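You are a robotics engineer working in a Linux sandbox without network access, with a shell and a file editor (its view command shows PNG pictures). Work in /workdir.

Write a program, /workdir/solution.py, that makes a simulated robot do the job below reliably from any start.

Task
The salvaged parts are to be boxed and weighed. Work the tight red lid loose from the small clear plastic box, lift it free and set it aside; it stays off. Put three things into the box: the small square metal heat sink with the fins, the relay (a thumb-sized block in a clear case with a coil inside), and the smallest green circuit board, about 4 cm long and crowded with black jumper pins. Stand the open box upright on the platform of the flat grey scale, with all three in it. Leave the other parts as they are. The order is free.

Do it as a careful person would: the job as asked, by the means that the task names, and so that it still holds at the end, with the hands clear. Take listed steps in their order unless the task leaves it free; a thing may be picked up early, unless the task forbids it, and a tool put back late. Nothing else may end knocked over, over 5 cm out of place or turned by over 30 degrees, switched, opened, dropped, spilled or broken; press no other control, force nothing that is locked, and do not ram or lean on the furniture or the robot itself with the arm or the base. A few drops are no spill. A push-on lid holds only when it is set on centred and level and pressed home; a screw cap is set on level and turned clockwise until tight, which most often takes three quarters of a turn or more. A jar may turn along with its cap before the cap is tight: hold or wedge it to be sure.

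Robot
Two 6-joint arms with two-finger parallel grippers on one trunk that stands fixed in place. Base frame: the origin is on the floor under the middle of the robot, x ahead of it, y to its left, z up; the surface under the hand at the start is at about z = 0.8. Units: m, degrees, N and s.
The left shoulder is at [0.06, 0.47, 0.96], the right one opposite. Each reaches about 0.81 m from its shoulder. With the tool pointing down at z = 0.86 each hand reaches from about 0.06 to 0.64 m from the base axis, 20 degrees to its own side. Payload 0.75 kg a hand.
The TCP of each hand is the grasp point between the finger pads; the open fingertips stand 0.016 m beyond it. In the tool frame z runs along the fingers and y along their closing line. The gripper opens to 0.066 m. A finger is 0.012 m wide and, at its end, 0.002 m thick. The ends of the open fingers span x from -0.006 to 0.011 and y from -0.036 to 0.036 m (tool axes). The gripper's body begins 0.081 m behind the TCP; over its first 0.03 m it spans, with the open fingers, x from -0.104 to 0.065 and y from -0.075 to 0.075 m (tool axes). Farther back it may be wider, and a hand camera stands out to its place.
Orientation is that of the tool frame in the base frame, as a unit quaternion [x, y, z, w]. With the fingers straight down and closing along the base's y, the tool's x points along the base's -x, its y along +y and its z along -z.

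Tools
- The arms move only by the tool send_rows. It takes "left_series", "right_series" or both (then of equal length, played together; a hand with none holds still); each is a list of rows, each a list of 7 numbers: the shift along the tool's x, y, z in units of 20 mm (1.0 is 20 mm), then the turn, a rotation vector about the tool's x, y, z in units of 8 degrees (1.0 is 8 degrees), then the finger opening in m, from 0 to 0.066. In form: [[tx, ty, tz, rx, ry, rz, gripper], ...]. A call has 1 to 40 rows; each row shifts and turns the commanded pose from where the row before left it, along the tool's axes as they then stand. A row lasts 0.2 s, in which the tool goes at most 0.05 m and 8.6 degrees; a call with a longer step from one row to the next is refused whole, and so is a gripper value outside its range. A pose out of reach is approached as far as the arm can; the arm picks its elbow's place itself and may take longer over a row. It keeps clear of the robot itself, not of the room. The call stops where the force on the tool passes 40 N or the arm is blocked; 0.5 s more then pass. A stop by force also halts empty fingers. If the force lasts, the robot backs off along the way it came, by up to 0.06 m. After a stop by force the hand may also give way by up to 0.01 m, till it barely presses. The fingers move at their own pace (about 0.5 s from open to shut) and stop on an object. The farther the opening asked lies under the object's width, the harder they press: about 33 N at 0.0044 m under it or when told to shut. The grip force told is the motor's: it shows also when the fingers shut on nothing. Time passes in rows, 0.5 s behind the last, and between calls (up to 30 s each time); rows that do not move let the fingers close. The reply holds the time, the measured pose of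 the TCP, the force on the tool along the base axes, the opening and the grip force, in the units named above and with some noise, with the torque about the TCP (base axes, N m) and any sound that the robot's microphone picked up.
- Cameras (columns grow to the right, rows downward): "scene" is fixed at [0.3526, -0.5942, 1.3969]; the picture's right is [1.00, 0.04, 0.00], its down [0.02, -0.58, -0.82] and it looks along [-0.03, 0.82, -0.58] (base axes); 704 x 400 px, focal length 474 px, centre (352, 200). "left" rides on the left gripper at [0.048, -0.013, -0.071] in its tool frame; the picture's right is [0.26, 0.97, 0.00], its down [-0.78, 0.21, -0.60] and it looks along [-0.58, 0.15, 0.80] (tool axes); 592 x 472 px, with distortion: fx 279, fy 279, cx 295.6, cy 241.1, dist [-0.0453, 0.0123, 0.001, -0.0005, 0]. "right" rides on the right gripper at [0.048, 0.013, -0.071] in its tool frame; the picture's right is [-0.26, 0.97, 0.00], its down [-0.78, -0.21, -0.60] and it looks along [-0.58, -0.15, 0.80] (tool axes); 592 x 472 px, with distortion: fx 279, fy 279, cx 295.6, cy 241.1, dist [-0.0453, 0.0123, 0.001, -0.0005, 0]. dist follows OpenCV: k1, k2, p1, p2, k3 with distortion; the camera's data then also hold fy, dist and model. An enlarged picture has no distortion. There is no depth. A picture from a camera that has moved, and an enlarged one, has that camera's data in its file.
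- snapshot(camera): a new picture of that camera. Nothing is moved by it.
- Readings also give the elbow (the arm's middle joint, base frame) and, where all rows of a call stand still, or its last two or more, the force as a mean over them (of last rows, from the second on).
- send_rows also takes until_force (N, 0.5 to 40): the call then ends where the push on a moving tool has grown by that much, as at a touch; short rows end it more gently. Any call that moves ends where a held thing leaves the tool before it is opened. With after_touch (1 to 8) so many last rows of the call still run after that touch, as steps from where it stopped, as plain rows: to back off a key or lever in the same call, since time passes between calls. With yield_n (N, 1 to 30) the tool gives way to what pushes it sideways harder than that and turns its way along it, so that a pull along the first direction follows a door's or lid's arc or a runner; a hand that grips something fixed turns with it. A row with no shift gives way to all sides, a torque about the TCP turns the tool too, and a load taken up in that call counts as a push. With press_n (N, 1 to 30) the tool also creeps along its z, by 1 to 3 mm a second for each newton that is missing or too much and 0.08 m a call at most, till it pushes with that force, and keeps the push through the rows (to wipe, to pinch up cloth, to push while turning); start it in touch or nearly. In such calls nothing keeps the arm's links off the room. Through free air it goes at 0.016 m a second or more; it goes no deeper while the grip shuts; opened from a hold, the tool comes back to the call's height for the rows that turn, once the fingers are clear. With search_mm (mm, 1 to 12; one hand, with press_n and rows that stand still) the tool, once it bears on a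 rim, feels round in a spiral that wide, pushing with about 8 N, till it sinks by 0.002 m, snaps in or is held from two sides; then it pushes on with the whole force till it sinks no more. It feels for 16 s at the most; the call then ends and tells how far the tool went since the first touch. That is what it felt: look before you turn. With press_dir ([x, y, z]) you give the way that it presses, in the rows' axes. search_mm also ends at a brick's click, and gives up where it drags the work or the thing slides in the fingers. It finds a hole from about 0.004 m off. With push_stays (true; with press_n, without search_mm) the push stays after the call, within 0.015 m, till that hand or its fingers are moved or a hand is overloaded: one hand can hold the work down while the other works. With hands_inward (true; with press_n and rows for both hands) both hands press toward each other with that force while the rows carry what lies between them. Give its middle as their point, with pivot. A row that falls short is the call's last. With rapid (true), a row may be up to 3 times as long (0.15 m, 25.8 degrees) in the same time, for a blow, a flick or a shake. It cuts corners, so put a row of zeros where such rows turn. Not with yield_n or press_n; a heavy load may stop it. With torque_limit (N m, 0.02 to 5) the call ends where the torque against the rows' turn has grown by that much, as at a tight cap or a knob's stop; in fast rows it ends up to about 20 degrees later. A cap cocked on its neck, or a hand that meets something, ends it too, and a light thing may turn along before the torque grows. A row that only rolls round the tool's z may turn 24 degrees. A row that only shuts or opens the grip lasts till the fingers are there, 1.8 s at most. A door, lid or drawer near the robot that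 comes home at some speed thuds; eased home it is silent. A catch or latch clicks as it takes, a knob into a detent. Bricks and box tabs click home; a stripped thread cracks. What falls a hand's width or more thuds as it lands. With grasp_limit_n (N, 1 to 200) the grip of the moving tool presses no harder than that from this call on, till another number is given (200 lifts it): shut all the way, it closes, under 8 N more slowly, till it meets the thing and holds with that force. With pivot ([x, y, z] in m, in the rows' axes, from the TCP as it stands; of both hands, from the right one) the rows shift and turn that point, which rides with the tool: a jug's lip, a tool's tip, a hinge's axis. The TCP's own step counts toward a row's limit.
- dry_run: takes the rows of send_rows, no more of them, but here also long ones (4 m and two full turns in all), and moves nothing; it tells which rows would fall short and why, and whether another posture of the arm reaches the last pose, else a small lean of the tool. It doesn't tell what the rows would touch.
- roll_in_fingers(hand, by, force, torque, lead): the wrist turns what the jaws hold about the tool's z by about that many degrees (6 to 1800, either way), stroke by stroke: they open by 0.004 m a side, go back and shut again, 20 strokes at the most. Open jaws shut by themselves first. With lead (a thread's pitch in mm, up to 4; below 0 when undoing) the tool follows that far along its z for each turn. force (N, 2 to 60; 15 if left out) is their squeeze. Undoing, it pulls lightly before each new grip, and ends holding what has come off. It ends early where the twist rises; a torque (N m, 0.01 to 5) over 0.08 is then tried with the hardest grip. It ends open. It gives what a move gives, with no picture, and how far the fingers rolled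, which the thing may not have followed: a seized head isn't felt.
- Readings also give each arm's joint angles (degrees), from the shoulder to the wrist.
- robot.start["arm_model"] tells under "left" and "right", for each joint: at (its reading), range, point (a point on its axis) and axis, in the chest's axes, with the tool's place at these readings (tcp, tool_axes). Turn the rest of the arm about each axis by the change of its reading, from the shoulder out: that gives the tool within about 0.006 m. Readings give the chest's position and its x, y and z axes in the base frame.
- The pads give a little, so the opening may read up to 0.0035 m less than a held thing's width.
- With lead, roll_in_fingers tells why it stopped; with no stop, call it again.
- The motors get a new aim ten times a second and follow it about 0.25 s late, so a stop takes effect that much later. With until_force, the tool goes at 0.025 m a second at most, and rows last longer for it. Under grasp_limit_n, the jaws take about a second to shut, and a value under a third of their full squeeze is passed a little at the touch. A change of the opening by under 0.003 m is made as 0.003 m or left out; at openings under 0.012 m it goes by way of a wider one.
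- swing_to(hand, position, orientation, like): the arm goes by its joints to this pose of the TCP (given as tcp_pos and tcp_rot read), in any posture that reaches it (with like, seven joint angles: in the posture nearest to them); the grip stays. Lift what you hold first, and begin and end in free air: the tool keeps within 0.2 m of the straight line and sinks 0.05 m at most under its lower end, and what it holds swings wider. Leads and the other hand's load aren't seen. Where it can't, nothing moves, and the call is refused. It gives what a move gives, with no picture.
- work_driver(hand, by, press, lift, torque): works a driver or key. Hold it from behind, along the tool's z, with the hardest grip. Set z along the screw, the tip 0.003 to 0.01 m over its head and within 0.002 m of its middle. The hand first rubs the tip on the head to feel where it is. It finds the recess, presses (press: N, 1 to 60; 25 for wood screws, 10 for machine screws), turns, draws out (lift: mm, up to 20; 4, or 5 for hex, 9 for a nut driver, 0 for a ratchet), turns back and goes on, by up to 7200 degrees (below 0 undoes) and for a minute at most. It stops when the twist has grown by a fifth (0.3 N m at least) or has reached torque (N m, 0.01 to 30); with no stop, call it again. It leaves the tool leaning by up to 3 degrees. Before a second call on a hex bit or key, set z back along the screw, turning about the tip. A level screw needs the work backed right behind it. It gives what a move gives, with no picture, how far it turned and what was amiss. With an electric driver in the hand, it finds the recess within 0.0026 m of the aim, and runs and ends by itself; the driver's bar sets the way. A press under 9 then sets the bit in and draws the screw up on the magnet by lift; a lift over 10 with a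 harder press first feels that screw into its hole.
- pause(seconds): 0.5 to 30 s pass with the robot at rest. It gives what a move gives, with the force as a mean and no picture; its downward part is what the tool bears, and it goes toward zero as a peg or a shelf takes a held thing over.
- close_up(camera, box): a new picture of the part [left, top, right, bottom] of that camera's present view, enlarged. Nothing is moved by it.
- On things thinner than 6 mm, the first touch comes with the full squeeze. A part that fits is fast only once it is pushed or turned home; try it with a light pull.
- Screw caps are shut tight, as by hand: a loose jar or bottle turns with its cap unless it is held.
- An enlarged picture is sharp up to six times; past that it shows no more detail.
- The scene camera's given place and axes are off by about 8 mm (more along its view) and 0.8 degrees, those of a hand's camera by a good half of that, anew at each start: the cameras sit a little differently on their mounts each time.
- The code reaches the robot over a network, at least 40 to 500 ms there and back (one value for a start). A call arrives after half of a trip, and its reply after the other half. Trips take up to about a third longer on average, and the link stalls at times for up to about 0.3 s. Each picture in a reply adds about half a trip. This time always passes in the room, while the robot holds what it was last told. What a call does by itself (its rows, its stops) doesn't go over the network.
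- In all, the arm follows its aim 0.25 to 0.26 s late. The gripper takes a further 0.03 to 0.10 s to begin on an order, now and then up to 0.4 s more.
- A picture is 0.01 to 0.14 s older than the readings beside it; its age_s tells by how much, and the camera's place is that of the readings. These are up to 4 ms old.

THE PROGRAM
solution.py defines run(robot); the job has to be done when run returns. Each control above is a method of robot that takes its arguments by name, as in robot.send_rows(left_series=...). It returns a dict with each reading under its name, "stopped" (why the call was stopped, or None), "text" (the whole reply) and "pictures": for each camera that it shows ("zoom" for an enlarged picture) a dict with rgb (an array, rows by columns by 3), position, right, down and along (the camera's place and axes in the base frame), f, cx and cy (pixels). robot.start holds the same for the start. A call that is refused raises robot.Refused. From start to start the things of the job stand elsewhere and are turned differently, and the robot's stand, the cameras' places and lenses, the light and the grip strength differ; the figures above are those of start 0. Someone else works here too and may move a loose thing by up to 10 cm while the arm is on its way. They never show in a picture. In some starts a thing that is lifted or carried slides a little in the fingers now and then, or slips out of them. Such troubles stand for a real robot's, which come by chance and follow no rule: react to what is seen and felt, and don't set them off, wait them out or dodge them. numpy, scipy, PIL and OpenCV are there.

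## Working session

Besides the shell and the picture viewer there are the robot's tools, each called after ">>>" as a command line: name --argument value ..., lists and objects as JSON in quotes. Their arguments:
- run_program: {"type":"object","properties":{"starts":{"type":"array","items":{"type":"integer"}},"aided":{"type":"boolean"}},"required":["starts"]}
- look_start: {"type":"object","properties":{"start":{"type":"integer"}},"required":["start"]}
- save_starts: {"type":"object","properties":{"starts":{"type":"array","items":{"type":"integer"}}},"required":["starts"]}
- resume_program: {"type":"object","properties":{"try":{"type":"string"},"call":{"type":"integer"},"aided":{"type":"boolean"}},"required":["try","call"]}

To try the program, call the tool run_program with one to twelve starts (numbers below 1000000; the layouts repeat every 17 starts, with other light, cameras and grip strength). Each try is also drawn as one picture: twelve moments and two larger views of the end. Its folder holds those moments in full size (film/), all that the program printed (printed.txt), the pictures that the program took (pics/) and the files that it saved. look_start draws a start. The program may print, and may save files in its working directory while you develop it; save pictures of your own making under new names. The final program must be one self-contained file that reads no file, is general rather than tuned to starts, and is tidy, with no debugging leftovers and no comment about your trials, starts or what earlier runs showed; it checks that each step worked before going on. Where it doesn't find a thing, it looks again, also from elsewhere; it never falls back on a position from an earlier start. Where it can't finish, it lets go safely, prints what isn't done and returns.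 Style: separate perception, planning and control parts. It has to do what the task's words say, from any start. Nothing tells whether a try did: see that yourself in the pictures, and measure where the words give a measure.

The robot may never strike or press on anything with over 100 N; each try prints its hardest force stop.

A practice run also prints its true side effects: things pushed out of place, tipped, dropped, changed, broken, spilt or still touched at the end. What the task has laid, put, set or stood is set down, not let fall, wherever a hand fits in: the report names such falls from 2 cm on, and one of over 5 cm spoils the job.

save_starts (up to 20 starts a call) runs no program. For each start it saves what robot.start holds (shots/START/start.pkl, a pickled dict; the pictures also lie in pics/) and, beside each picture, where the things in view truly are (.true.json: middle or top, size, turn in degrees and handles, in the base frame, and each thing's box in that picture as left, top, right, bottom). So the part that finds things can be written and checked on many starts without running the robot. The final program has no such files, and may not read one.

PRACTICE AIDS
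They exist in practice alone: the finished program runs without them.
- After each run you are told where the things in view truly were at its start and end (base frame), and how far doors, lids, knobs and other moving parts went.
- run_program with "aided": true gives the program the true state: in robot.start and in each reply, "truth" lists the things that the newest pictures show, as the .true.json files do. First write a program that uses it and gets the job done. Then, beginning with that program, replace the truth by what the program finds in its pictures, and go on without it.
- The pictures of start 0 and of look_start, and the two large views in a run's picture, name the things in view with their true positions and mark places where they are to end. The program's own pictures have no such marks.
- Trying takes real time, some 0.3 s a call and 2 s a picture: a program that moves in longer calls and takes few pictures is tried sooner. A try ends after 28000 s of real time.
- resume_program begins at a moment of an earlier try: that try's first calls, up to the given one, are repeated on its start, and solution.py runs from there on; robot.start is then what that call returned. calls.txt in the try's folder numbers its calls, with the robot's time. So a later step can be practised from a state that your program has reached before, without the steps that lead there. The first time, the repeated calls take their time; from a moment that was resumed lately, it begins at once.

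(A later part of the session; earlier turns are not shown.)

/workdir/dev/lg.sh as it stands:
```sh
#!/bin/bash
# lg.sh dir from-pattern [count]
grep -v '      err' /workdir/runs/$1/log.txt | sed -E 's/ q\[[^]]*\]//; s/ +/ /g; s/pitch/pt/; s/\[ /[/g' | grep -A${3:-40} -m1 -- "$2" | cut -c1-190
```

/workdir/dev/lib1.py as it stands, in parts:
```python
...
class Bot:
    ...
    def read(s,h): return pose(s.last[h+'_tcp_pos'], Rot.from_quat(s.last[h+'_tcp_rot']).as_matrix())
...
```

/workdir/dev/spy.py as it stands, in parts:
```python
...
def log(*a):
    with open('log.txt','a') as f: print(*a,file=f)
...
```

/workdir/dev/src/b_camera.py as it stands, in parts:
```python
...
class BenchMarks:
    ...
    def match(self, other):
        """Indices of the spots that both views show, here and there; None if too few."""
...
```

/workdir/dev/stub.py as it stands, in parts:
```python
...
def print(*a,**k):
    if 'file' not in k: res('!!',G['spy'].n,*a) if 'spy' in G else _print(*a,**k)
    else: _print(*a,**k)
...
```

```bash
cd /workdir && cat dev/src/f_job.py
```

```text
# ======================================================================================
# The job
# ======================================================================================

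class Job:
    """The steps of the job. Each starts from what it sees, and raises Trouble if it did not work."""

    def __init__(self, robot):
        self.link = Link(robot)
        self.mishaps = (Trouble, robot.Refused)
        self.arms = self.left, self.right = Arm(self.link, "left"), Arm(self.link, "right")
        self.busy = self.left
        self.lid = Thing("lid", find_lid, [BENCH, BENCH - FLAP_FOOT], 0.2, None)
        self.box = Thing("box", find_box, [BENCH, BENCH + 0.009, BENCH + 0.018], 0.2, 0.21)
        self.scale = Thing("scale", find_scale, [BENCH], 0.27, None)
        self.relay = Thing("relay", find_relay, [BENCH + 0.002], 0.18, 0.19)
        self.board = Thing("circuit board", find_board, [BENCH + 0.002], 0.18, 0.19)
        self.heat_sink = Thing("heat sink", find_heat_sink, [BENCH], 0.18, 0.19)
        # Two parts lie at the ends of the box's floor, and the heat sink across them.
        self.places = {self.relay: [0, -0.024, 0.003], self.board: [0, 0.021, 0.003], self.heat_sink: [0, 0, 0.023]}
        self.bench_views = []
        self.bench = None
        self.wedgings = itertools.cycle(WEDGINGS)

    # ---- getting about -----------------------------------------------------------------

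    def park(self, arm):
        goal = pose([0.33, arm.side * 0.42, 1.08], aim(0, 90))
        if np.linalg.norm(arm.pose[:3, 3] - goal[:3, 3]) > 0.03:
            arm.rise()
            arm.grip = OPEN
            arm.travel(goal)

    def bring(self, arm, goal, alone=True):
        """Take a hand to a pose by way of the travelling height, the other arm making room."""
        if alone:
            self.park(self.right if arm is self.left else self.left)
            self.busy = arm
        arm.rise()
        arm.travel(at_height(goal, max(goal[2, 3], CLEAR)))
        if goal[2, 3] < CLEAR and arm.move(goal, step=0.015):
            raise Trouble(f"the {arm.name} hand met something on its way down")

    def clear_hands(self):
        """Put back what is still held, and lift both hands clear."""
        for arm in self.arms:
            if arm.load:
                self.bring(arm, at_height(arm.load.taken_at, CLEAR), alone=False)
                arm.move(arm.load.taken_at, step=0.008, free=False)
                arm.release(arm.width + 0.012)
            arm.rise()
            arm.fingers(OPEN)

    # ---- looking -----------------------------------------------------------------------

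    def look_round(self):
        """See roughly where the box is, with the fixed camera or else with the hands' cameras."""
        ahead = np.array([0.42, 0.0, BENCH])
        scene = View(self.link.call("snapshot", camera="scene")["pictures"]["scene"])
        if not self.lid.spot_in(scene, ahead, 0.6, 0.8, [BENCH]):
            self.find(self.lid, ahead, 0.4, 0.8)

    def calibrate(self):
        """Learn where the cameras sit on the hands and how far the joint readings are off."""
        for arm in self.arms:
            arm.travel(pose([0.45, arm.side * 0.37, 1.39], aim(-arm.side * 14, 0)))
            mount = mount_from_fingers(arm.look(), arm.model.mount)
            if mount is not None:
                arm.model.mount = mount
        for arm in self.arms:
            self.park(arm)
        self.look_round()
        middle = np.r_[self.lid.pose[:2, 3], BENCH]
        shots, self.bench_views = [], []
        for index, arm in enumerate(self.arms):
            for goal in survey_poses(arm.model, middle, arm.side, 8):
                self.bring(arm, goal)
                self.bench_views.append(arm.look())
                shots.append((index, arm.joints(), BenchMarks(self.bench_views[-1], middle + [0, arm.side * 0.05, 0])))
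        if min(calibrate([arm.model for arm in self.arms], shots)) < 5:
            raise Trouble("the views of the bench do not agree")
        for view, (index, q, _) in zip(self.bench_views, shots):
            view.pose = self.arms[index].model.camera(q)

    def view_of(self, spot, height, span=None, swing=0.0):
        """A view of a spot on the bench from whichever hand suits; None if neither can see it."""
        spot = np.r_[spot[:2], BENCH]
        for arm in sorted(self.arms, key=lambda arm: -arm.side * (spot[1] + 0.05) - 0.15 * (arm is self.busy)):
            goal = viewpoint(arm.model, spot, height, -arm.side * swing)
            if goal is not None:
                arm.grip = OPEN
                self.bring(arm, goal)
                return arm.look(spot + UP * 0.02, span) if span else arm.look()
        return None

    def find(self, thing, near=None, radius=0.25, clarity=1.0):
        """Look for a thing where it was last seen, or `near` there, and then all round."""
        centre = thing.pose[:3, 3] if near is None else near
        for spot, swing in search_spots(centre, radius):
            view = self.view_of(spot, thing.height, thing.span, swing)
            if view is None:
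                continue
            if thing in self.places:
                for other in self.places:
                    if other is not thing and other.pose is None:
                        other.spot_in(view, spot, 0.12)
            if thing.spot_in(view, spot, 0.12 if thing.span else 0.25, clarity):
                if distance(thing.pose, spot) > 0.04:
                    view = self.view_of(thing.pose[:3, 3], thing.height, thing.span)
                    if view is not None and not thing.spot_in(view, thing.pose[:3, 3], 0.03, 0.85 * clarity):
                        continue
                return
        if thing in self.places:
            thing.pose = None
        raise Trouble(f"the {thing.name} is not to be seen")

    def confirm(self, arm, thing, span=None):
        """Glance at a thing from close by, to be sure that it has not been moved meanwhile.

        One that was doubted, and was then found in the same place, is not doubted again.
        """
        doubted_at, thing.doubted_at = thing.doubted_at, None
        if doubted_at is not None and distance(thing.pose, doubted_at) < 0.005:
            return
        if not thing.stays_in(arm.look(thing.middle(), span) if span else arm.look()):
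            thing.doubted_at = thing.pose[:3, 3]
            raise Trouble(f"the {thing.name} seems to have been moved")

    # ---- the lid -----------------------------------------------------------------------

    def lid_is_loose(self):
        sounds = " ".join(self.link.sounds)
        return sounds.rfind("pop") > sounds.rfind("snap")

    def loosen_lid(self):
        """Wedge the box between both hands: one holds the tub while the other ramps up under a flap."""
        box = self.lid.pose
        end, height = next(self.wedgings)
        holder, wedge = self.arms[::end]
        holder.grip = OPEN
        self.bring(holder, end_pose(box, end, 0.085, 0.022, 45))
        self.bring(wedge, at_height(end_pose(box, -end, 0.09, 0, 48), CLEAR), alone=False)
        self.confirm(wedge, self.lid)
        wedge.grip = 0.036
        wedge.move(end_pose(box, -end, 0.09, height, 48), step=0.015)
        holder.move(end_pose(box, end, 0.053, 0.022, 45), step=0.01, within=0.002)
        wedge.move(end_pose(box, -end, 0.06, height, 48), step=0.01, free=False)
        for away in np.arange(0.048, 0.022, -0.005):
            if self.lid_is_loose() or holder.move(end_pose(box, end, away, 0.022, 45), free=False):
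                break
        wedge.move(end_pose(box, -end, 0.095, 0.024, 48), step=0.01)
        holder.move(end_pose(box, end, 0.085, 0.024, 45), step=0.01)
        for arm in self.arms:
            arm.rise()
        if not self.lid_is_loose():
            raise Trouble("the lid did not come loose")

    def lid_lies_aside(self):
        middle = apply(self.lid.pose, UP * 0.05)
        return middle[2] < BENCH + 0.035 and self.bench.at(middle) > 0.04

    def set_lid_aside(self):
        grasps = [(arm, start, grasp) for start, grasp in flap_grasps(self.lid.pose) for arm in self.arms
                  if within_reach(arm.model, start, grasp)]
        options = ((arm, start, grasp, lid_rest(arm.model, self.bench, self.lid.pose, grasp, self.box.pose, margin))
                   for margin in (0.035, 0.025, 0.015, 0.005) for arm, start, grasp in grasps)
        arm, start, grasp, rest = first((option for option in options if option[3] is not None),
                                        "the lid cannot be taken to a free place")
        arm.grip = OPEN
        self.bring(arm, at_height(start, CLEAR))
        self.confirm(arm, self.lid)
        arm.move(start, step=0.015)
        arm.move(grasp, step=0.01, within=0.002)
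        try:
            arm.take(self.lid, 0.043, 0.056)
        except Trouble:
            arm.move(start, step=0.01)
            raise
        if not self.lid_is_loose():
            arm.release(OPEN)
            arm.move(start, step=0.01)
            raise Trouble("the lid has snapped shut again")
        height = max(grasp[2, 3], BENCH + 0.05) + 0.03
        arm.move(at_height(grasp, height), step=0.008)
        arm.move(at_height(rest, height))
        arm.move(rest, step=0.01, free=False)
        arm.release(OPEN)
        arm.move(shifted(arm.pose, UP * 0.012 - 0.02 * unit(rest[:3, 2] * [1, 1, 0])))

    def open_box(self):
        if self.bench is None or not self.lid_is_loose():
            beside = self.lid.pose[:3, 3] + [-0.03, 0.22, 0]
            view = self.view_of(beside, 0.27)
            self.bench = FreeBench(self.bench_views + [view], beside)
            self.heat_sink.spot_in(view, beside, 0.18, 0.8)
        self.find(self.lid)
        if not self.lid_is_loose():
            self.loosen_lid()
            self.find(self.lid)
        if self.box.pose is None:
            self.box.pose = at_height(self.lid.pose, BENCH)
        if not self.lid_lies_aside():
            self.set_lid_aside()
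            self.find(self.lid)
            if not self.lid_lies_aside():
                raise Trouble("the lid does not lie clear on the bench")
        self.find(self.box)

    # ---- the parts ---------------------------------------------------------------------

    def pick(self, part):
        """Take hold of a part and lift it. Returns the arm that holds it."""
        options = [(cost + 10 * (arm is self.right), arm, grasp, width) for arm in self.arms
                   for cost, grasp, width in part_grasps(arm.model, part, 80 if part is self.relay else 18)]
        _, arm, grasp, width = first(sorted(options, key=lambda option: option[0]), f"the {part.name} is out of reach")
        arm.grip = OPEN
        self.bring(arm, shifted(grasp, UP * (min(part.size[2], 0.021) + 0.008)))
        self.confirm(arm, part, 0.12)
        arm.fingers(width + 0.017)
        arm.move(grasp, step=0.008, within=0.0025, free=False)
        arm.take(part, width - 0.006, width + 0.009)
        arm.rise()
        return arm

    def lower_into_box(self, arm, part):
        in_hand = arm.load.in_hand.copy()
        in_hand[1, 3] = 0
        goal = release_pose(arm.model, self.box.pose, part.size, in_hand, arm.width + 0.001, self.places[part])
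        if goal is None:
            raise Trouble(f"the box is out of reach with the {part.name}")
        self.bring(arm, at_height(goal, CLEAR))
        self.confirm(arm, self.box)
        arm.move(goal, step=0.008, free=False)
        arm.release(arm.width + 0.007)
        arm.rise()

    def is_over_box(self, part):
        x, y, _ = apply(inverse(self.box.pose), part.middle())
        return abs(x) < BOX_SIZE[0] / 2 and abs(y) < BOX_SIZE[1] / 2

    def shows_in_box(self, part):
        """Look into the box for a part, and round it. A part let go over it that is not outside is in it."""
        self.find(self.box)
        view = self.busy.look(self.box.middle(), self.box.span)
        floor = self.box.pose[:3, 3] + UP * 0.003
        was_over = self.is_over_box(part)
        if part.spot_in(view, floor, 0.035, 0.8, [floor[2], floor[2] + 0.02]):
            return self.is_over_box(part)
        return self.is_over_box(part) if part.spot_in(view, floor, 0.12) else was_over

    def box_part(self, part):
        if self.box.doubted_at is not None:
            self.find(self.box)
        if part.pose is None:
            self.find(part, self.box.pose[:3, 3] + [0.1, 0.08, 0], 0.5)
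        elif distance(part.pose, self.box.middle()) < 0.09 and self.shows_in_box(part):
            return
        else:
            self.find(part)
        self.lower_into_box(self.pick(part), part)
        if not self.shows_in_box(part):
            raise Trouble(f"the {part.name} is not in the box")

    # ---- the scale ---------------------------------------------------------------------

    def box_is_on_pan(self):
        x, y, _ = apply(inverse(self.scale.pose), self.box.pose[:3, 3]) - PAN
        return abs(x) < 0.02 and abs(y) < 0.025

    def weigh(self):
        if self.scale.pose is None:
            seen = any(self.scale.spot_in(view, self.box.middle(), 0.4) for view in self.bench_views[::-1])
            self.find(self.scale, None if seen else self.box.middle(), 0.5)
        self.find(self.box)
        if self.box_is_on_pan():
            return
        pan = apply(self.scale.pose, PAN)
        options = ((arm, grasp, goal) for grasp in wall_grasps(self.box.pose) for arm in self.arms
                   if within_reach(arm.model, grasp) for goal in set_down_poses(self.box.pose, grasp, pan)
                   if within_reach(arm.model, goal, stretch=42))
        arm, grasp, goal = first(options, "no arm can carry the box to the scale")
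        arm.grip = OPEN
        self.bring(arm, shifted(grasp, UP * 0.033))
        self.confirm(arm, self.box)
        arm.fingers(0.02)
        arm.move(grasp, step=0.008, within=0.0025)
        arm.take(self.box, 0.002, 0.012)
        height = goal[2, 3] + 0.02
        arm.move(at_height(grasp, height), step=0.008)
        arm.move(at_height(goal, height), step=0.015)
        arm.move(shifted(goal, UP * -0.002), step=0.005, free=False)
        arm.release(0.02)
        arm.move(shifted(goal, UP * 0.04), step=0.01)
        self.find(self.box, clarity=0.85)
        if not self.box_is_on_pan():
            raise Trouble("the box does not stand on the pan")

    # ---- the whole ---------------------------------------------------------------------

    def persist(self, tries, step, *arguments):
        """Try a step until it works. Returns whether it did."""
        for _ in range(tries):
            try:
                step(*arguments)
                return True
            except self.mishaps as mishap:
                print(f"Setback: {mishap}.")
            try:
                self.clear_hands()
            except self.mishaps as mishap:
                print(f"Setback: {mishap}.")
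        return False

    def work(self):
        """Do the job. Returns what is left undone."""
        if not (self.persist(2, self.calibrate) and self.persist(7, self.open_box)):
            return ["the box is not open, filled or weighed"]
        undone = [f"the {part.name} is not in the box" for part in self.places if not self.persist(6, self.box_part, part)]
        if not self.persist(5, self.weigh):
            undone.append("the box is not on the scale")
        return undone


WEDGINGS = [(1, 0.021), (1, 0.024), (-1, 0.021)]


def first(options, otherwise):
    for option in options:
        return option
    raise Trouble(otherwise)


def run(robot):
    job = Job(robot)
    undone = job.work()
    for arm in job.arms:
        job.persist(2, job.park, arm)
    print("Not done: " + "; ".join(undone) + "." if undone else "Done.")
```

```bash
cd /workdir && cat dev/src/e_control.py dev/src/d_planning.py
```

```text
# ======================================================================================
# Control
# ======================================================================================

Load = collections.namedtuple("Load", "thing in_hand width taken_at")


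class Link:
    """The robot, its newest readings and the sounds heard so far."""

    def __init__(self, robot):
        self.robot = robot
        self.readings = dict(robot.start)
        self.sounds = []

    def call(self, tool, **arguments):
        reply = getattr(self.robot, tool)(**arguments)
        self.readings.update(reply)
        self.sounds += [line for line in reply["text"].splitlines() if line.startswith("heard")]
        return reply


class Arm:
    """One arm, moved in true base coordinates with its sag and friction allowed for."""

    SAG = np.radians([0, -1.55, -0.8, -4.0, -3.0, 0])
    FRICTION = np.radians([0.12, 0.43, 0.45, 0.13, 0.2, 0.2])
    LOAD_FRICTION = np.radians([0, 0.8, 0, 0, 0, 0])
    CREEP = np.radians([0.06, 0.14, 0.17, 0.13, 0.16, 0.16])

    def __init__(self, link, name):
        self.link, self.name = link, name
        self.side = 1 if name == "left" else -1
        start = link.readings
        chest = pose(start["chest position"], Rotation.from_matrix(np.transpose(start["chest axes"])).as_matrix())
        self.chain = Chain(start["arm_model"][name], chest)
        self.model = HandModel(self.chain, inverse(self.chain.tool) @ camera_pose(start["pictures"][name]))
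        self.grip = OPEN
        self.load = None
        self.sense = np.zeros(6)
        self.command = self.command_for(self.joints())

    def reading(self, what):
        return self.link.readings[f"{self.name}_{what}"]

    @property
    def width(self):
        return self.reading("gripper_width")

    @property
    def pose(self):
        return self.model.tool(self.joints())

    def joints(self):
        """The joint angles, as the mean of their own reading and that of the tool's pose."""
        read = np.radians(self.reading("joint angles"))[Chain.JOINTS]
        tool = pose(self.reading("tcp_pos"), Rotation.from_quat(self.reading("tcp_rot")).as_matrix())
        solved = self.chain.solve(tool, read)
        return read if solved is None else (read + solved) / 2

    def command_for(self, q):
        """The commanded pose under which the joints, turning as they last did, stop at q."""
        load = self.chain.load(q)
        return self.chain.forward(q + self.SAG * load + self.sense * (self.FRICTION + self.LOAD_FRICTION * abs(load)))

    def look(self, around=None, span=None):
        """A picture from the hand's camera; with `around`, enlarged to about `span` metres there."""
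        if around is None:
            picture = self.link.call("snapshot", camera=self.name)["pictures"][self.name]
            return self.placed(picture)
        whole = View(self.link.robot.start["pictures"][self.name])
        whole.pose = self.model.camera(self.joints())
        size = np.array(whole.rgb.shape[1::-1])
        half = size / size[1] * whole.focal * span / 2 / np.linalg.norm(around - whole.pose[:3, 3])
        half = np.clip(half, size / 12, size / 2)
        middle = np.clip(whole.project(around)[0], half, size - half)
        box = [int(v) for v in np.r_[middle - half, middle + half]]
        return self.placed(self.link.call("close_up", camera=self.name, box=box)["pictures"]["zoom"])

    def placed(self, picture):
        """The picture as a view with the camera's true pose and the fingers masked."""
        view = View(picture)
        view.pose = self.model.camera(self.joints())
        view.hidden = finger_mask(view, self.model.mount, self.width)
        if self.load and self.load.thing.size[1] < OPEN:
            view.cover(apply(self.pose @ self.load.in_hand, corners_of(self.load.thing.size)))
        return view

    def send(self, commands, **options):
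        """Play commanded poses as rows. Returns why the robot stopped, or None."""
        steps = [step for A, B in zip([self.command] + commands, commands) for step in between(A, B, 0.045, 8.3)]
        for first in range(0, len(steps), 40):
            rows = []
            for step in steps[first:first + 40]:
                change = inverse(self.command) @ step
                rows.append([*change[:3, 3] / 0.02, *np.degrees(turn_vector(change[:3, :3])) / 8, self.grip])
                self.command = step
            series = {self.name + "_series": np.array(rows).tolist()}
            stopped = self.link.call("send_rows", **series, **options)["stopped"]
            if stopped:
                self.command = self.command_for(self.joints())
            self.check_load()
            if stopped:
                return stopped
        return None

    def check_load(self):
        """Make sure that what the hand holds is still there; else note where it fell."""
        if self.load and self.width < 0.35 * self.load.width:
            thing, fell = self.load.thing, self.pose @ self.load.in_hand
            thing.pose, self.load = flat_pose(*fell[:2, 3], yaw_of(fell), thing.levels[0]), None
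            raise Trouble(f"the {thing.name} slipped out of the fingers")

    def follow(self, path, free=True, **options):
        """Take the tool along true poses. In free air the command is then tied to the readings anew."""
        q = turning_point = self.joints()
        commands = []
        for goal in path:
            q = self.chain.solve(goal, q + self.model.offsets)
            if q is None:
                raise Trouble(f"the {self.name} arm cannot reach {goal[:3, 3].round(3)}")
            q = q - self.model.offsets
            moved = ((q - turning_point) * self.sense > 0) | (abs(q - turning_point) > np.radians(0.1))
            self.sense = np.where(moved, np.sign(q - turning_point), self.sense)
            turning_point = np.where(moved, q, turning_point)
            commands.append(self.command_for(q - self.sense * self.CREEP * (len(path) < 3)))
        stopped = self.send(commands, **options)
        if free:
            self.command = self.command_for(self.joints())
        return stopped

    def move(self, goal, step=0.02, within=None, free=True):
        """Go straight to a pose, easing in and out; with `within`, correct till it is that near.

        The joints' friction alone can set off a force stop, so only a repeated stop counts and is returned.
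        """
        for _ in range(4):
            start = self.pose
            change = difference(start, goal)
            count = len(between(start, goal, step, 250 * step)) + 1
            telling = within is not None or np.linalg.norm(change[:3]) > 0.025
            stopped = self.follow([nudged(start, change * share) for share in eased(count)], free and telling)
            if not stopped and (within is None or np.linalg.norm(difference(self.pose, goal)[:3]) < within):
                break
        return stopped

    def travel(self, goal):
        """Go straight through free air, the hand turning the way that suits the joints."""
        end = reach(self.model, goal, 25)
        if end is None:
            raise Trouble(f"the {self.name} arm cannot reach {goal[:3, 3].round(3)}")
        for _ in range(5):
            start, q = self.pose, self.joints() + self.model.offsets
            count = int(max(np.linalg.norm(difference(start, goal)[:3]) / 0.03, np.degrees(abs(end - q)).max() / 6)) + 2
            path = [pose(start[:3, 3] + (goal - start)[:3, 3] * share, self.chain.forward(q + (end - q) * share)[:3, :3])
                    for share in eased(count)]
            if not self.follow(path):
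                return
        raise Trouble(f"the {self.name} arm is blocked")

    def rise(self):
        if self.pose[2, 3] < CLEAR - 0.008:
            self.move(at_height(self.pose, CLEAR), step=0.015)

    def fingers(self, opening):
        self.grip, self.load = min(opening, OPEN), None
        self.send([self.command] * 4)

    def take(self, thing, least, most):
        """Shut the fingers on a thing that should be between `least` and `most` wide there."""
        opening = self.grip
        self.fingers(0.0)
        if not least < self.width < most:
            self.fingers(opening)
            raise Trouble(f"the fingers missed the {thing.name}")
        self.load = Load(thing, inverse(self.pose) @ thing.pose, self.width, self.pose)

    def release(self, opening):
        """Open the fingers and note where the held thing now is."""
        thing, stands = self.load.thing, self.pose @ self.load.in_hand
        thing.pose = flat_pose(*stands[:2, 3], yaw_of(stands), stands[2, 3])
        self.fingers(opening)


def eased(count):
    shares = np.arange(1, count + 1) / count
    return shares - 0.12 * np.sin(2 * np.pi * shares)


# ======================================================================================
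# Planning
# ======================================================================================

def reach(model, goal, stretch=40.0):
    """The true joint angles for a tool pose if the arm holds it with ease, else None.

    Ease means a bent wrist and an elbow that is `stretch` degrees or more from its limit of reach.
    """
    chain = model.chain
    wrist = goal[:3, 3] - 0.2 * goal[:3, 2] - chain.points[1]
    if np.linalg.norm(wrist) > 0.605:
        return None
    waist = np.arctan2(wrist[1], wrist[0]) * chain.axes[0][2]
    q = np.r_[waist, np.radians([25, 75, 0, 60, 0])]
    for joint in (3, 5):
        trials = [np.r_[q[:joint], angle, q[joint + 1:]] for angle in np.radians([0, -70, 70, -140, 140])]
        column = 2 if joint == 3 else 1
        q = max(trials, key=lambda trial: chain.forward(trial)[:3, column] @ goal[:3, column])
    q = chain.solve(goal, q)
    if q is None:
        return None
    elbow, forearm, wrist_bend, roll = np.degrees(q[2:])
    return q if stretch <= elbow <= 145 and abs(forearm) < 120 and 20 < wrist_bend < 120 and abs(roll) < 165 else None


def looking_at(model, spot, height, axes):
    """The tool pose that puts the camera `height` over a spot, which shows above the fingertips."""
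    sight = unit(axes @ (model.mount[:3, 2] - 0.25 * model.mount[:3, 1]))
    camera = spot - sight * height / -sight[2] if sight[2] < -0.3 else spot + UP
    return pose(camera - axes @ model.mount[:3, 3], axes)


def survey_poses(model, middle, side, count):
    """Views of the bench around `middle` in postures that differ as much as they can."""
    options = []
    for along, height, heading, pitch, roll in itertools.product(
            (-0.03, 0.1) if side > 0 else (0.05, -0.1), (0.17, 0.25), (0, 45, 90), (60, 85), (-35, 35)):
        spot = np.r_[middle[:2] + [-0.06, along], BENCH]
        axes = aim(-side * heading, pitch, roll)
        goal = looking_at(model, spot, height, axes)
        q = reach(model, goal, 50)
        if q is not None and goal[2, 3] > BENCH + 0.11 and q[2] < np.radians(125):
            options.append((q, goal))
    chosen = options[:1]
    while len(chosen) < min(count, len(options)):
        chosen.append(max(options, key=lambda option: min(
            np.linalg.norm((option[0] - q) * [2, 2, 1.5, 1, 1, 0.6]) for q, _ in chosen)))
    return [goal for _, goal in sorted(chosen, key=lambda option: option[0][5])]


FINGERTIP = np.array([[-0.006, 0, 0.016], [0.011, 0, 0.016]])
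HAND_UNDERSIDE = np.vstack([block([0], (-0.042, 0.042), (0.01, -0.025)), block([0.065], (-0.015, 0.015), (-0.06, -0.09))])
HAND_BODY = block([0.065], (-0.075, 0, 0.075), (-0.08, -0.14))
CLEAR = BENCH + 0.1


def bearing(model, point):
    """The heading from the arm's shoulder to a point."""
    x, y = (point - model.chain.points[1])[:2]
    return np.degrees(np.arctan2(y, x))


def within_reach(model, *goals, stretch=38.0):
    """Whether the arm holds these poses with ease, and can rise from them to the travelling height."""
    return all(reach(model, goal, stretch) is not None
               and reach(model, at_height(goal, max(goal[2, 3], CLEAR)), 30) is not None for goal in goals)


def viewpoint(model, spot, height, swing=0.0):
    """A tool pose with a view of the spot, as steep as the arm's reach allows; None if there is none."""
    for pitch in (85, 75, 65, 55):
        goal = looking_at(model, spot, height, aim(bearing(model, spot) + swing, pitch))
        if goal[2, 3] > CLEAR - 0.005 and reach(model, goal, 45) is not None:
            return goal
    return None


def search_spots(centre, radius):
    """Where to look for something near `centre`, the nearest first, as (spot, swing of the view)."""
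    grid = [centre + [0.13 * i, 0.13 * j + 0.065 * (i % 2), 0] for i in range(-3, 4) for j in range(-5, 6)]
    grid = [spot for spot in grid if np.linalg.norm(spot - centre) < radius and 0.25 < spot[0] < 0.7]
    grid.sort(key=lambda spot: np.linalg.norm(spot - centre))
    return [(centre, 0), (centre, 40)] + [(spot, 0) for spot in grid[1:]]


def part_grasps(model, part, crosswise):
    """Grasps of a part across its sides, as (cost, tool pose, width); `crosswise` is the cost of taking its ends."""
    depth = max(0.0025, part.size[2] - 0.02)
    for quarter, skew in itertools.product(range(4), (0, -10, 10, -20, 20)):
        heading = yaw_of(part.pose) + 90 * (quarter + 1) + skew
        off_line = abs(wrapped(heading - bearing(model, part.middle())))
        for pitch in range(90, 37, -4) if off_line < 120 else ():
            axes = aim(heading, pitch)
            position = part.pose[:3, 3] - axes @ [0.003, 0, 0.008]
            position[2] = part.pose[2, 3] + depth - (FINGERTIP @ axes[2]).min()
            grasp, width = pose(position, axes), part.size[quarter % 2]
            if within_reach(model, grasp):
                ends = crosswise * (width > 0.03)
                yield 90 - pitch + 2.5 * abs(skew) + 0.15 * off_line + ends, grasp, width
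                break


def room_in_box(points, end):
    """How far points in the box's frame can shift towards one end before the first meets a wall."""
    x, y, z = points[points[:, 2] < 0.055].T
    if (abs(x) > 0.034 + 0.13 * z).any():
        return -np.inf
    return (np.minimum(0.051 + 0.13 * z, 0.057 + 0.186 * z - abs(x)) - end * y).min()


def release_pose(model, box, size, in_hand, width, place):
    """The tool pose that holds a part as near over `place` (box frame) as the fingers allow; or None.

    The fingers open along the box's long axis, where there is room for them.
    """
    heading = bearing(model, box[:3, 3]) - yaw_of(box)
    heading -= wrapped(heading, 180)
    fingers = np.vstack([finger_outline(width + 0.004, side) for side in (-1, 1)])
    options = []
    for pitch, lean, aside in itertools.product(range(90, 57, -4), range(0, 360, 30), (0, -0.004, 0.004, 0.008)):
        if pitch == 90 and lean:
            continue
        axes = aim(lean, pitch, lean - heading)
        corners, outline = apply(pose([0, 0, 0], axes) @ in_hand, corners_of(size)), fingers @ axes.T
        shift = np.r_[[aside, 0] - corners.mean(0)[:2], place[2] + 0.001 - min(corners[:, 2].min(), outline[:, 2].min())]
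        rooms = {side: room_in_box(np.vstack([corners, outline]) + shift, side) for side in (-1, 1)}
        if rooms[-1] + rooms[1] > 0:
            along = np.clip(place[1], -rooms[-1], rooms[1])
            tilt = np.degrees(np.arccos(min(1, axes[2] @ in_hand[:3, 2])))
            cost = 1000 * abs(along - place[1]) + 300 * abs(aside) + 0.13 * tilt + 0.1 * (90 - pitch)
            options.append((cost, box @ pose(shift + [0, along, 0], axes)))
    return next((goal for _, goal in sorted(options, key=lambda option: option[0]) if within_reach(model, goal)), None)


def end_pose(box, end, away, height, pitch):
    """A tool pose at one end of the box (+1 or -1), with the fingers pointing at it."""
    return box @ pose([0, end * away, height], aim(-90 * end, pitch))


def flap_grasps(lid):
    """Grasps of the lid by the side edges of a flap, each with the pose to start from."""
    for pitch, end in itertools.product((42, 50, 36), (1, -1)):
        start, grasp = end_pose(lid, end, 0.095, 0.056, pitch), end_pose(lid, end, 0.071, 0.05, pitch)
        lift = UP * max(0, BENCH + 0.002 - apply(grasp, FINGERTIP)[:, 2].min())
        yield shifted(start, lift), shifted(grasp, lift)


def wall_grasps(box):
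    """Pinches of a long wall of the open box, leaning as the wall does, the steepest first."""
    for wall, pitch, end in itertools.product((-1, 1), (78, 70, 62, 55, 48, 43), (-1, 1)):
        yield box @ pose([wall * 0.0385, 0, 0.046], turn([0, np.radians(11 * wall), 0]) @ aim(-90 * end, pitch))


def set_down_poses(held, grasp, spot):
    """Tool poses that stand a held thing level on a spot, those that turn it least first."""
    for swing in sorted(range(-75, 76, 15), key=abs):
        yield pose(spot, about_z(yaw_of(held) + swing)) @ inverse(held) @ grasp


class FreeBench:
    """How far each place on the bench is from anything that is not bare bench top.

    The last of the views has the final word on what it shows.
    """

    CELL = 0.004

    def __init__(self, views, middle):
        votes = 0
        for view in views:
            self.top = top = TopView(view, middle, 0.6, BENCH, self.CELL)
            weight = top.seen * (top.grain < 0.005) * np.where((view is views[-1]) & (top.grain < 0.002), 100, 1)
            votes = votes + weight * np.where(is_bench(top.rgb, 1.5), 1.1, -1)
        bare = grown(grown(votes > 0, 3), -3)
        self.room = cv2.distanceTransform(np.pad(np.uint8(bare[1:-1, 1:-1]), 1), cv2.DIST_L2, 5) * self.CELL

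    def at(self, points):
        """The least room at any of these points."""
        column, row = np.clip(self.top.cells(points).round().astype(int), 0, len(self.room) - 1).T
        return self.room[row, column].min()

    def spots(self, room):
        """Places on a coarse grid with at least this much room around them."""
        return self.top.place(np.argwhere(self.room[::3, ::3] >= room)[:, ::-1] * 3)


def lid_rest(model, bench, lid, grasp, box, margin):
    """A tool pose that lays the held lid on bench that is free by `margin` round it and the hand; or None."""
    outline = apply(inverse(grasp) @ lid, LID[0][::8])
    for spot in sorted(bench.spots(0.045 + margin), key=lambda spot: distance(lid, spot)):
        for goal in set_down_poses(lid, grasp, spot - UP * FLAP_FOOT):
            goal = shifted(goal, UP * max(0, BENCH + 0.001 - apply(goal, FINGERTIP)[:, 2].min()))
            low, high = apply(goal, np.vstack([outline, HAND_UNDERSIDE])), apply(goal, np.vstack([outline, HAND_BODY]))
            from_box = np.linalg.norm((high - box[:3, 3])[:, :2], axis=1).min()
            if bench.at(low) > margin and from_box > 0.08 + margin and within_reach(model, goal, stretch=42):
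                return goal
    return None
```

```bash
cd /workdir && dev/lg.sh 038_start215 '## /weigh' 60; grep -n "^151\|^142" runs/038_start225/log.txt | cut -c1-900; cat dev/spy.py
```

```text
## /weigh
 v40 scale SEEN 1.05/1.00 [423.5 -96.7 800. ] y90 t0 h18 d[-2.1 3.7]
148 t290 L n8 p[324.3 8.7 1018. ] pt75 F[-12 20 -9] w65.9/0 
149 snapshot left 
 v41 scale SEEN 1.40/1.00 [425.1 -99.6 800. ] y-89 t0 h18 d[-0.5 0.8]
150 t293 L n8 p[416.4 147.4 939.9] pt85 F[3 -3 8] w65.9/0 
151 close_up left 
 v42 box SEEN 1.23/1.00 [464.6 128.6 800. ] y-3 t0 h53 d[-0.1 -1. ]
152 t297 L n15 p[427.1 131.9 898.3] pt60 F[16 -11 -2] w65.9/0 
153 t299 L n3 p[426.1 129.8 880.4] pt60 F[3 -2 7] w65.9/0 
154 snapshot left 
 v43 box STAYS 0.98 best 0.98 d[-0.1 -1. ]
155 t301 L n4 p[425.6 130.8 878.9] pt60 F[4 -3 6] w20.4/0 
156 t303 L n6 p[426. 130.2 847. ] pt60 F[4 -3 7] w20.4/0 
157 t305 L n4 p[427. 130.1 846.1] pt60 F[5 -2 6] w4.8/22 box[468 130 827 y-93 t1] hs[465 131 832 y87 t3] jb[466 150 814 y178 t1] rl[465 106 815 y-91 t1] 
158 t306 L n6 p[424.6 131.3 879.4] pt60 F[-1 2 -13] w4.4/22 box[464 132 857 y-92 t4] hs[461 133 862 y88 t4] jb[460 152 845 y179 t4] rl[460 108 845 y-90 t4] 
159 t310 L n17 p[406. -81.9 888.2] pt60 F[11 -15 2] w0.0/16 box[455 61 826 y-89 t0] hs[452 86 830 y68 t0] jb[459 88 814 y171 t0] rl[459 45 814 y-79 t0] sc[430 -103 809 y-91 t0] stopped in ro
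!! 159 Setback: the box slipped out of the fingers.
## /clear_hands
160 t311 L n2 p[405. -80.8 905.3] pt60 F[1 -1 -9] w0.0/16 
161 t313 L n4 p[406.4 -81.7 909.4] pt59 F[16 -23 -1] w65.9/0 
162 t315 R n4 p[330.3 -421.9 1083.4] pt88 F[1 0 0] w65.9/0 
## /weigh
163 t317 L n10 p[377.9 -16. 954. ] pt74 F[14 -19 -1] w65.9/0 
164 close_up left 
 v44 box not 0.84/1.00 [459.4 -188.9 800. ] y-89 t0 h53 d[8.8 -249.5]
165 t321 L n12 p[434.3 61.7 961.7] pt65 F[10 -9 -3] w65.9/0 
166 close_up left 
 v45 box not 0.87/1.00 [477.7 -171.4 800. ] y86 t0 h53 d[27. -232.]
167 t327 L n21 p[332.3 420.8 1078.8] pt90 F[14 -4 6] w65.9/0 
168 t329 R n10 p[397. -238.9 930.5] pt85 F[-12 -9 -1] w65.9/0 
169 close_up right 
 v46 box not 0.75/1.00 [447. -245.5 800. ] y88 t0 h53 d[-3.6 -306.1]
170 t333 R n10 p[330.1 -419.5 1079.7] pt90 F[2 2 -10] w65.9/0 
171 t337 L n16 p[398.8 76.7 938.9] pt85 F[-15 18 -5] w65.9/0 
172 close_up left 
 v47 box SEEN 1.12/1.00 [449.8 61.2 800. ] y0 t0 h53 d[-0.9 0.7]
173 t342 L n16 p[330.8 417.9 1078. ] pt90 F[1 -1 -9] w65.9/0 
174 t347 R n22 p[410.7 60.9 902.5] pt74 F[-18 -29 -4] w65.9/0 
175 t348 R n3 p[412.2 61.9 877.2] pt74 F[6 7 6] w65.9/0 
176 snapshot right 
 v48 box STAYS 1.10 best 1.10 d[-0.9 0.7]
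177 t350 R n4 p[411.8 61.4 875.3] pt74 F[-8 -13 0] w20.2/0 
178 t352 R n5 p[413.3 62. 846.3] pt73 F[3 8 6] w20.2/0 
179 t354 R n4 p[413.3 61.9 846.3] pt73 F[-13 -20 2] w4.0/22 hs[451 85 830 y66 t0] jb[458 88 814 y170 t0] rl[458 45 814 y-79 t0] 
180 t356 R n6 p[410.8 59.4 877.9] pt74 F[0 -1 -11] w3.8/22 box[451 59 856 y-89 t3] hs[448 83 860 y66 t3] jb[454 85 843 y170 t3] rl[454 42 844 y-79 t3] 
181 t359 R n12 p[404.1 -98.1 885.2] pt74 F[15 16 -4] w3.8/22 box[445 -98 864 y-89 t2] hs[441 -74 868 y67 t2] jb[448 -72 851 y171 t2] rl[448 -114 852 y-79 t2] 
182 t361 R n6 p[404.9 -99.7 865.8] pt73 F[-2 1 5] w3.8/22 box[446 -100 845 y-89 t2] hs[443 -76 849 y67 t2] jb[449 -73 833 y171 t2] rl[449 -116 833 y-79 t2] 
183 t363 R n4 p[405.1 -99.9 865.8] pt73 F[-1 -2 0] w19.7/0 box[445 -100 844 y-89 t0] hs[442 -76 848 y67 t0] jb[449 -73 832 y171 t0] rl[449 -116 832 y-79 t0] 
184 t365 R n5 p[406.3 -100.7 906.6] pt73 F[0 -1 -10] w19.7/0 box[446 -100 844 y-89 t0] hs[443 -76 848 y67 t0] 
185 t368 R n12 p[399.1 -131.5 934.7] pt85 F[-13 -13 -4] w65.7/0 
186 close_up right 
 v49 box SEEN 1.11/0.85 [440.5 -101.4 818. ] y0 t0 h53 d[-1.1 -0.9]
187 t372 R n13 p[330.3 -420.3 1079.2] pt90 F[2 1 -10] w65.7/0 
!! 187 Done.
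273:142 t303    R n3 p[379.7  78.8 888.6] pitch74 F[-14 -26  -5] w66.0/0 q[ 62  56  34  -7  73 -31]  stopped in row 3 (right hand): the force on the tool passed its limit at 40 N (the readings are from after the stop); the commanded pose is now the measured one
289:151 t315    R n17 p[377.1  76.1 887. ] pitch74 F[-17 -31  -5] w4.5/24 q[ 62  54  38  -6  70 -32]  box[419 75 862 y-89 t4] hs[418 77 867 y-87 t5] jb[413 94 850 y-4 t4] rl[420 49 850 y-87 t4] stopped in row 3 (right hand): the force on the tool passed its limit at 40 N (the readings are from after the stop); the commanded pose is now the measured one

# ---------------- development only ----------------
import pickle, json, time, traceback
np.set_printoptions(precision=4, suppress=True, linewidth=220)
def log(*a):
    with open('log.txt','a') as f: print(*a,file=f)
def res(*a):
    log(*a)
    with open('res.txt','a') as f: print(*a,file=f)
def mm(v): return (np.asarray(v)*1000).round(1)
def d6(A,B): return (difference(A,B)*([1000]*3+[57.3]*3)).round(1)
SHORT={'parts box':'box','lid':'lid','heat sink':'hs','jumper board':'jb','clear relay':'rl','parts scale':'sc'}
class Spy:
    def __init__(s,robot):
        s.r=robot; s.start=robot.start; s.Refused=robot.Refused; s.n=0; s.T={}; s.arms={}; s.seen(robot.start); s.last=robot.start
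    def seen(s,r):
        out=''
        for t in r.get('truth',[]):
            o=s.T.get(t['name']); s.T[t['name']]=t
            if o and 'centre' in t and (t['name'] in SHORT or np.abs(np.subtract(o['centre'],t['centre'])).max()>.003 and not t['name'].startswith(('aa b','black w'))) and (np.abs(np.subtract(o['centre'],t['centre'])).max()>.0009 or o.get('tilt')!=t.get('tilt') or o.get('yaw')!=t.get('yaw')):
                out+=' %s[%d %d %d y%d t%d]'%(SHORT.get(t['name'],t['name']),*np.round(np.array(t['centre'])*1000),t.get('yaw',0),t.get('tilt',0))
        return out
    def __getattr__(s,name):
        def call(**kw):
            r=getattr(s.r,name)(**kw); s.n+=1; s.last=r; o=''
            for h in('left','right'):
                if h+'_series' in kw and h in s.arms:
                    a=s.arms[h]; a.link.readings.update(r); T=a.pose
                    o+=' %s n%d p%s pitch%.0f F%s w%.1f/%.0f q%s'%(h[0].upper(),len(kw[h+'_series']),mm(T[:3,3]),np.degrees(np.arcsin(-T[2,2])),np.round(r[h+'_wrist_force']).astype(int),r[h+'_gripper_width']*1000,r[h+'_finger_force'],np.round(np.delete(r[h+'_joint angles'],2)).astype(int))
            log(s.n,'t%.0f'%r['time_s'] if 'time_s' in r else '',name if not o else '',kw.get('camera',''),o,s.seen(r),r.get('stopped') or '',*[l for l in r['text'].split('\n') if l.startswith('heard')])
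            return r
        return call
_init=Arm.__init__
def _arm_init(s,link,name):
    _init(s,link,name)
    if isinstance(link.robot,Spy): link.robot.arms[name]=s
Arm.__init__=_arm_init
_follow=Arm.follow
def _arm_follow(s,path,free=True,**kw):
    q0=s.joints(); s0=s.sense.copy(); r=_follow(s,path,free,**kw); q=s.joints(); g=s.chain.solve(path[-1],q+s.model.offsets)
    log('      err',d6(path[-1],s.pose))
    if g is not None and free and not r:
        with open('track.txt','a') as f: print(json.dumps(dict(h=s.name,q0=q0.tolist(),s0=s0.tolist(),q=q.tolist(),s=s.sense.tolist(),g=(g-s.model.offsets).tolist(),l0=s.chain.load(q0).tolist(),l=s.chain.load(q).tolist(),n=len(path),w=s.width)),file=f)
    return r
Arm.follow=_arm_follow
def pack(v,**kw):
    d=dict(v.__dict__); d['rgb']=cv2.imencode('.png',v.rgb)[1]; d['hidden']=cv2.imencode('.png',np.uint8(v.hidden))[1]; d.update(kw); return d
def unpack(d):
    v=View.__new__(View); v.__dict__.update(d); v.rgb=cv2.imdecode(d['rgb'],1); v.hidden=cv2.imdecode(d['hidden'],0)>0; return v
```

```bash
cd /workdir && cat > dev/e26.py <<'E'
import glob,re,sys
for f in sorted(glob.glob('runs/03[4-9]*/log.txt')+glob.glob('runs/04*/log.txt')):
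    L=open(f).read().split('\n')
    for i,l in enumerate(L):
        if 'stopped in row' in l and re.match(r'\d+ t',l):
            nxt=[x for x in L[i+1:i+6] if not x.startswith(' v')]
            print(f[5:18], re.sub(r' +',' ',l)[:70].split(' q[')[0], '|', ' || '.join(re.sub(r' +',' ',x)[:45] for x in nxt[:3]), 'BACK' if 'back' in l else '')
E
python3 dev/e26.py | cut -c1-230; grep -h "stopped in row" runs/03[4-9]*/log.txt | sed 's/.*stopped in row [0-9]*//' | sort | uniq -c
```

```text
034_start114/ 110 t241 L n4 p[393.1 23.5 819.3] pitch35 F[ 0 0 -5] w34.1/0 | 111 t243 L n3 p[396.3 42.8 828.6] pitch36 F[  ||  err [ 2.1 0.8 4.5 0.2 -0.4 0.6] || !! 111 Setback: the fingers missed the lid. 
034_start114/ 140 t311 L n6 p[459.1 164.8 884.2] pitch40 F[-7 2 0] w65.9/0 |  err [11.1 -4.3 57.3 -4.2 -4.9 -0.5] || !! 140 Setback: the left hand met something o || ## /clear_hands 
034_start114/ 147 t329 L n6 p[457.9 164.1 884.3] pitch39 F[ 2 -2 -1] w66.0/0 |  err [ 8.6 -4.2 57.5 -4.3 -4.8 -0.6] || !! 147 Setback: the left hand met something o || ## /clear_hands 
034_start114/ 154 t348 L n7 p[461.8 166.2 905.1] pitch39 F[0 2 1] w65.8/0 |  err [11.3 -1.5 78.2 -4.4 -5.2 -0.3] || !! 154 Setback: the left hand met something o || ## /clear_hands 
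035_start116/ 160 t334 L n7 p[385.6 247.1 886.2] pitch90 F[-2 2 0] w0.0/23 | !! 160 Setback: the heat sink slipped out of  || ## /clear_hands || 161 t335 L n2 p[381.6 249.4 887.2] pitch89 F[ 
035_start116/ 173 t355 L n7 p[385.1 245. 881.7] pitch90 F[-1 1 0] w0.0/22 | !! 173 Setback: the heat sink slipped out of  || ## /clear_hands || 174 t356 L n3 p[382.1 246.5 889.2] pitch88 F[ 
035_start200/ 83 t185 L n6 p[592.1 94.5 884.5] pitch62 F[-21 19 -5] w66.0/0 |  err [ 1. -0.6 31.8 0.1 0.1 0.1] || !! 83 Setback: the left hand met something on || ## /clear_hands 
035_start200/ 87 t190 L n10 p[592.1 97.3 924.1] pitch62 F[ 5 -4 5] w66.0/0 |  err [ 66.1 -37.4 -2.5 -4.5 -12.9 40.3] || 88 t192 L n10 p[580.8 102.9 903.4] pitch65 F[ ||  err [ 54.9 -31.9 -23.1 -1. -9.8 34.2] 
035_start200/ 88 t192 L n10 p[580.8 102.9 903.4] pitch65 F[-27 23 -4] w66.0/0 |  err [ 54.9 -31.9 -23.1 -1. -9.8 34.2] || 89 t194 L n8 p[524.2 132.9 902.6] pitch77 F[  ||  err [ -1.7 -1.9 -24. 1.8 1.2 0.6] 
035_start200/ 101 t216 L n7 p[585.4 92.4 905.4] pitch60 F[-26 24 -5] w25.5/20 |  err [163.8 34.2 5.4 8. -25.8 10.9] || 102 t218 L n7 p[422.9 59. 874.6] pitch84 F[ 1 ||  err [ 1.3 0.8 -25.4 1.4 0.8 0.8] 
035_start201/ 109 t232 R n7 p[589.4 -10.7 893. ] pitch42 F[-1 -3 0] w0.0/16 | !! 109 Setback: the relay slipped out of the  || ## /clear_hands || 110 t234 L n4 p[ 330.1 418.9 1085. ] pitch89  
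035_start201/ 251 t509 L n7 p[385. 250. 899.] pitch89 F[0 1 0] w0.0/16 | !! 251 Setback: the heat sink slipped out of  || ## /clear_hands || 252 t511 L n4 p[385.1 249.7 899. ] pitch90 F[ 
038_start215/ 87 t189 L n2 p[636.8 138.3 820.4] pitch59 F[0 0 0] w43.0/0 |  err [-1.2 -1.1 -3.5 0.2 0.6 -0.2] || 88 t190 L n2 p[636.7 138.7 819.9] pitch59 F[  ||  err [-1.3 -0.8 -4. 0.2 0.6 -0.1] 
038_start215/ 93 t198 L n9 p[627.1 137.1 901.9] pitch60 F[-30 22 -3] w25.4/22 |  err [165.4 34.9 1.9 11.8 -23.4 12.2] || 94 t200 L n8 p[464.4 104.7 877.5] pitch80 F[  ||  err [ 2.7 2.6 -22.5 1.3 1.6 0.6] 
038_start215/ 111 t229 L n14 p[590.8 243.7 902.7] pitch90 F[-32 13 -6] w26.2/22 |  err [124.3 98.8 2.7 -4.2 0.3 -54.4] || 112 t232 L n13 p[468.4 147.9 881. ] pitch84 F ||  err [ 1.8 3. -19. 0.6 2.1 0.2] 
038_start215/ 128 t258 L n7 p[440. 360. 898.5] pitch90 F[-2 0 0] w0.0/17 | !! 128 Setback: the heat sink slipped out of  || ## /clear_hands || 129 t260 L n4 p[440.4 359.9 898.8] pitch90 F[ 
038_start215/ 159 t310 L n17 p[406. -81.9 888.2] pitch60 F[ 11 -15 2] w0.0/16 | !! 159 Setback: the box slipped out of the fi || ## /clear_hands || 160 t311 L n2 p[405. -80.8 905.3] pitch60 F[  
038_start217/ 88 t186 L n7 p[585.4 95.3 908.2] pitch62 F[-27 24 -5] w25.2/33 |  err [164.5 38. 8.2 3.7 -25.9 10.6] || 89 t188 L n7 p[424.5 60.9 876.1] pitch88 F[ 1 ||  err [ 3.6 3.6 -23.9 1.4 1.5 0.7] 
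038_start225/ 142 t303 R n3 p[379.7 78.8 888.6] pitch74 F[-14 -26 -5] w66.0/0 |  err [ 1.9 -1. 9.6 -0.4 0.1 -0.3] || 143 t304 R n2 p[379.3 78. 870.4] pitch74 F[14 ||  err [ 1.5 -1.7 -8.6 -0.6 0.1 -0.1] 
038_start225/ 151 t315 R n17 p[377.1 76.1 887. ] pitch74 F[-17 -31 -5] w4.5/24 |  err [ 24.7 227. 3. 0.1 -0. -0.1] || 152 t319 R n17 p[ 351.8 -145.6 878.1] pitch74 ||  err [-0.6 5.3 -5.9 -0.4 -0.6 0.4] 
     10  (left hand): the force on the tool passed its limit at 40 N (the readings are from after the stop); the commanded pose is now the measured one
      1  (left hand): the force on the tool passed its limit at 41 N (the readings are from after the stop); the commanded pose is now the measured one
      1  (left hand): the force on the tool passed its limit at 46 N (the readings are from after the stop); the commanded pose is now the measured one
      5  (left hand): the held thing left the tool; the commanded pose is now the measured one
      2  (right hand): the force on the tool passed its limit at 40 N (the readings are from after the stop); the commanded pose is now the measured one
      1  (right hand): the held thing left the tool; the commanded pose is now the measured one
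```

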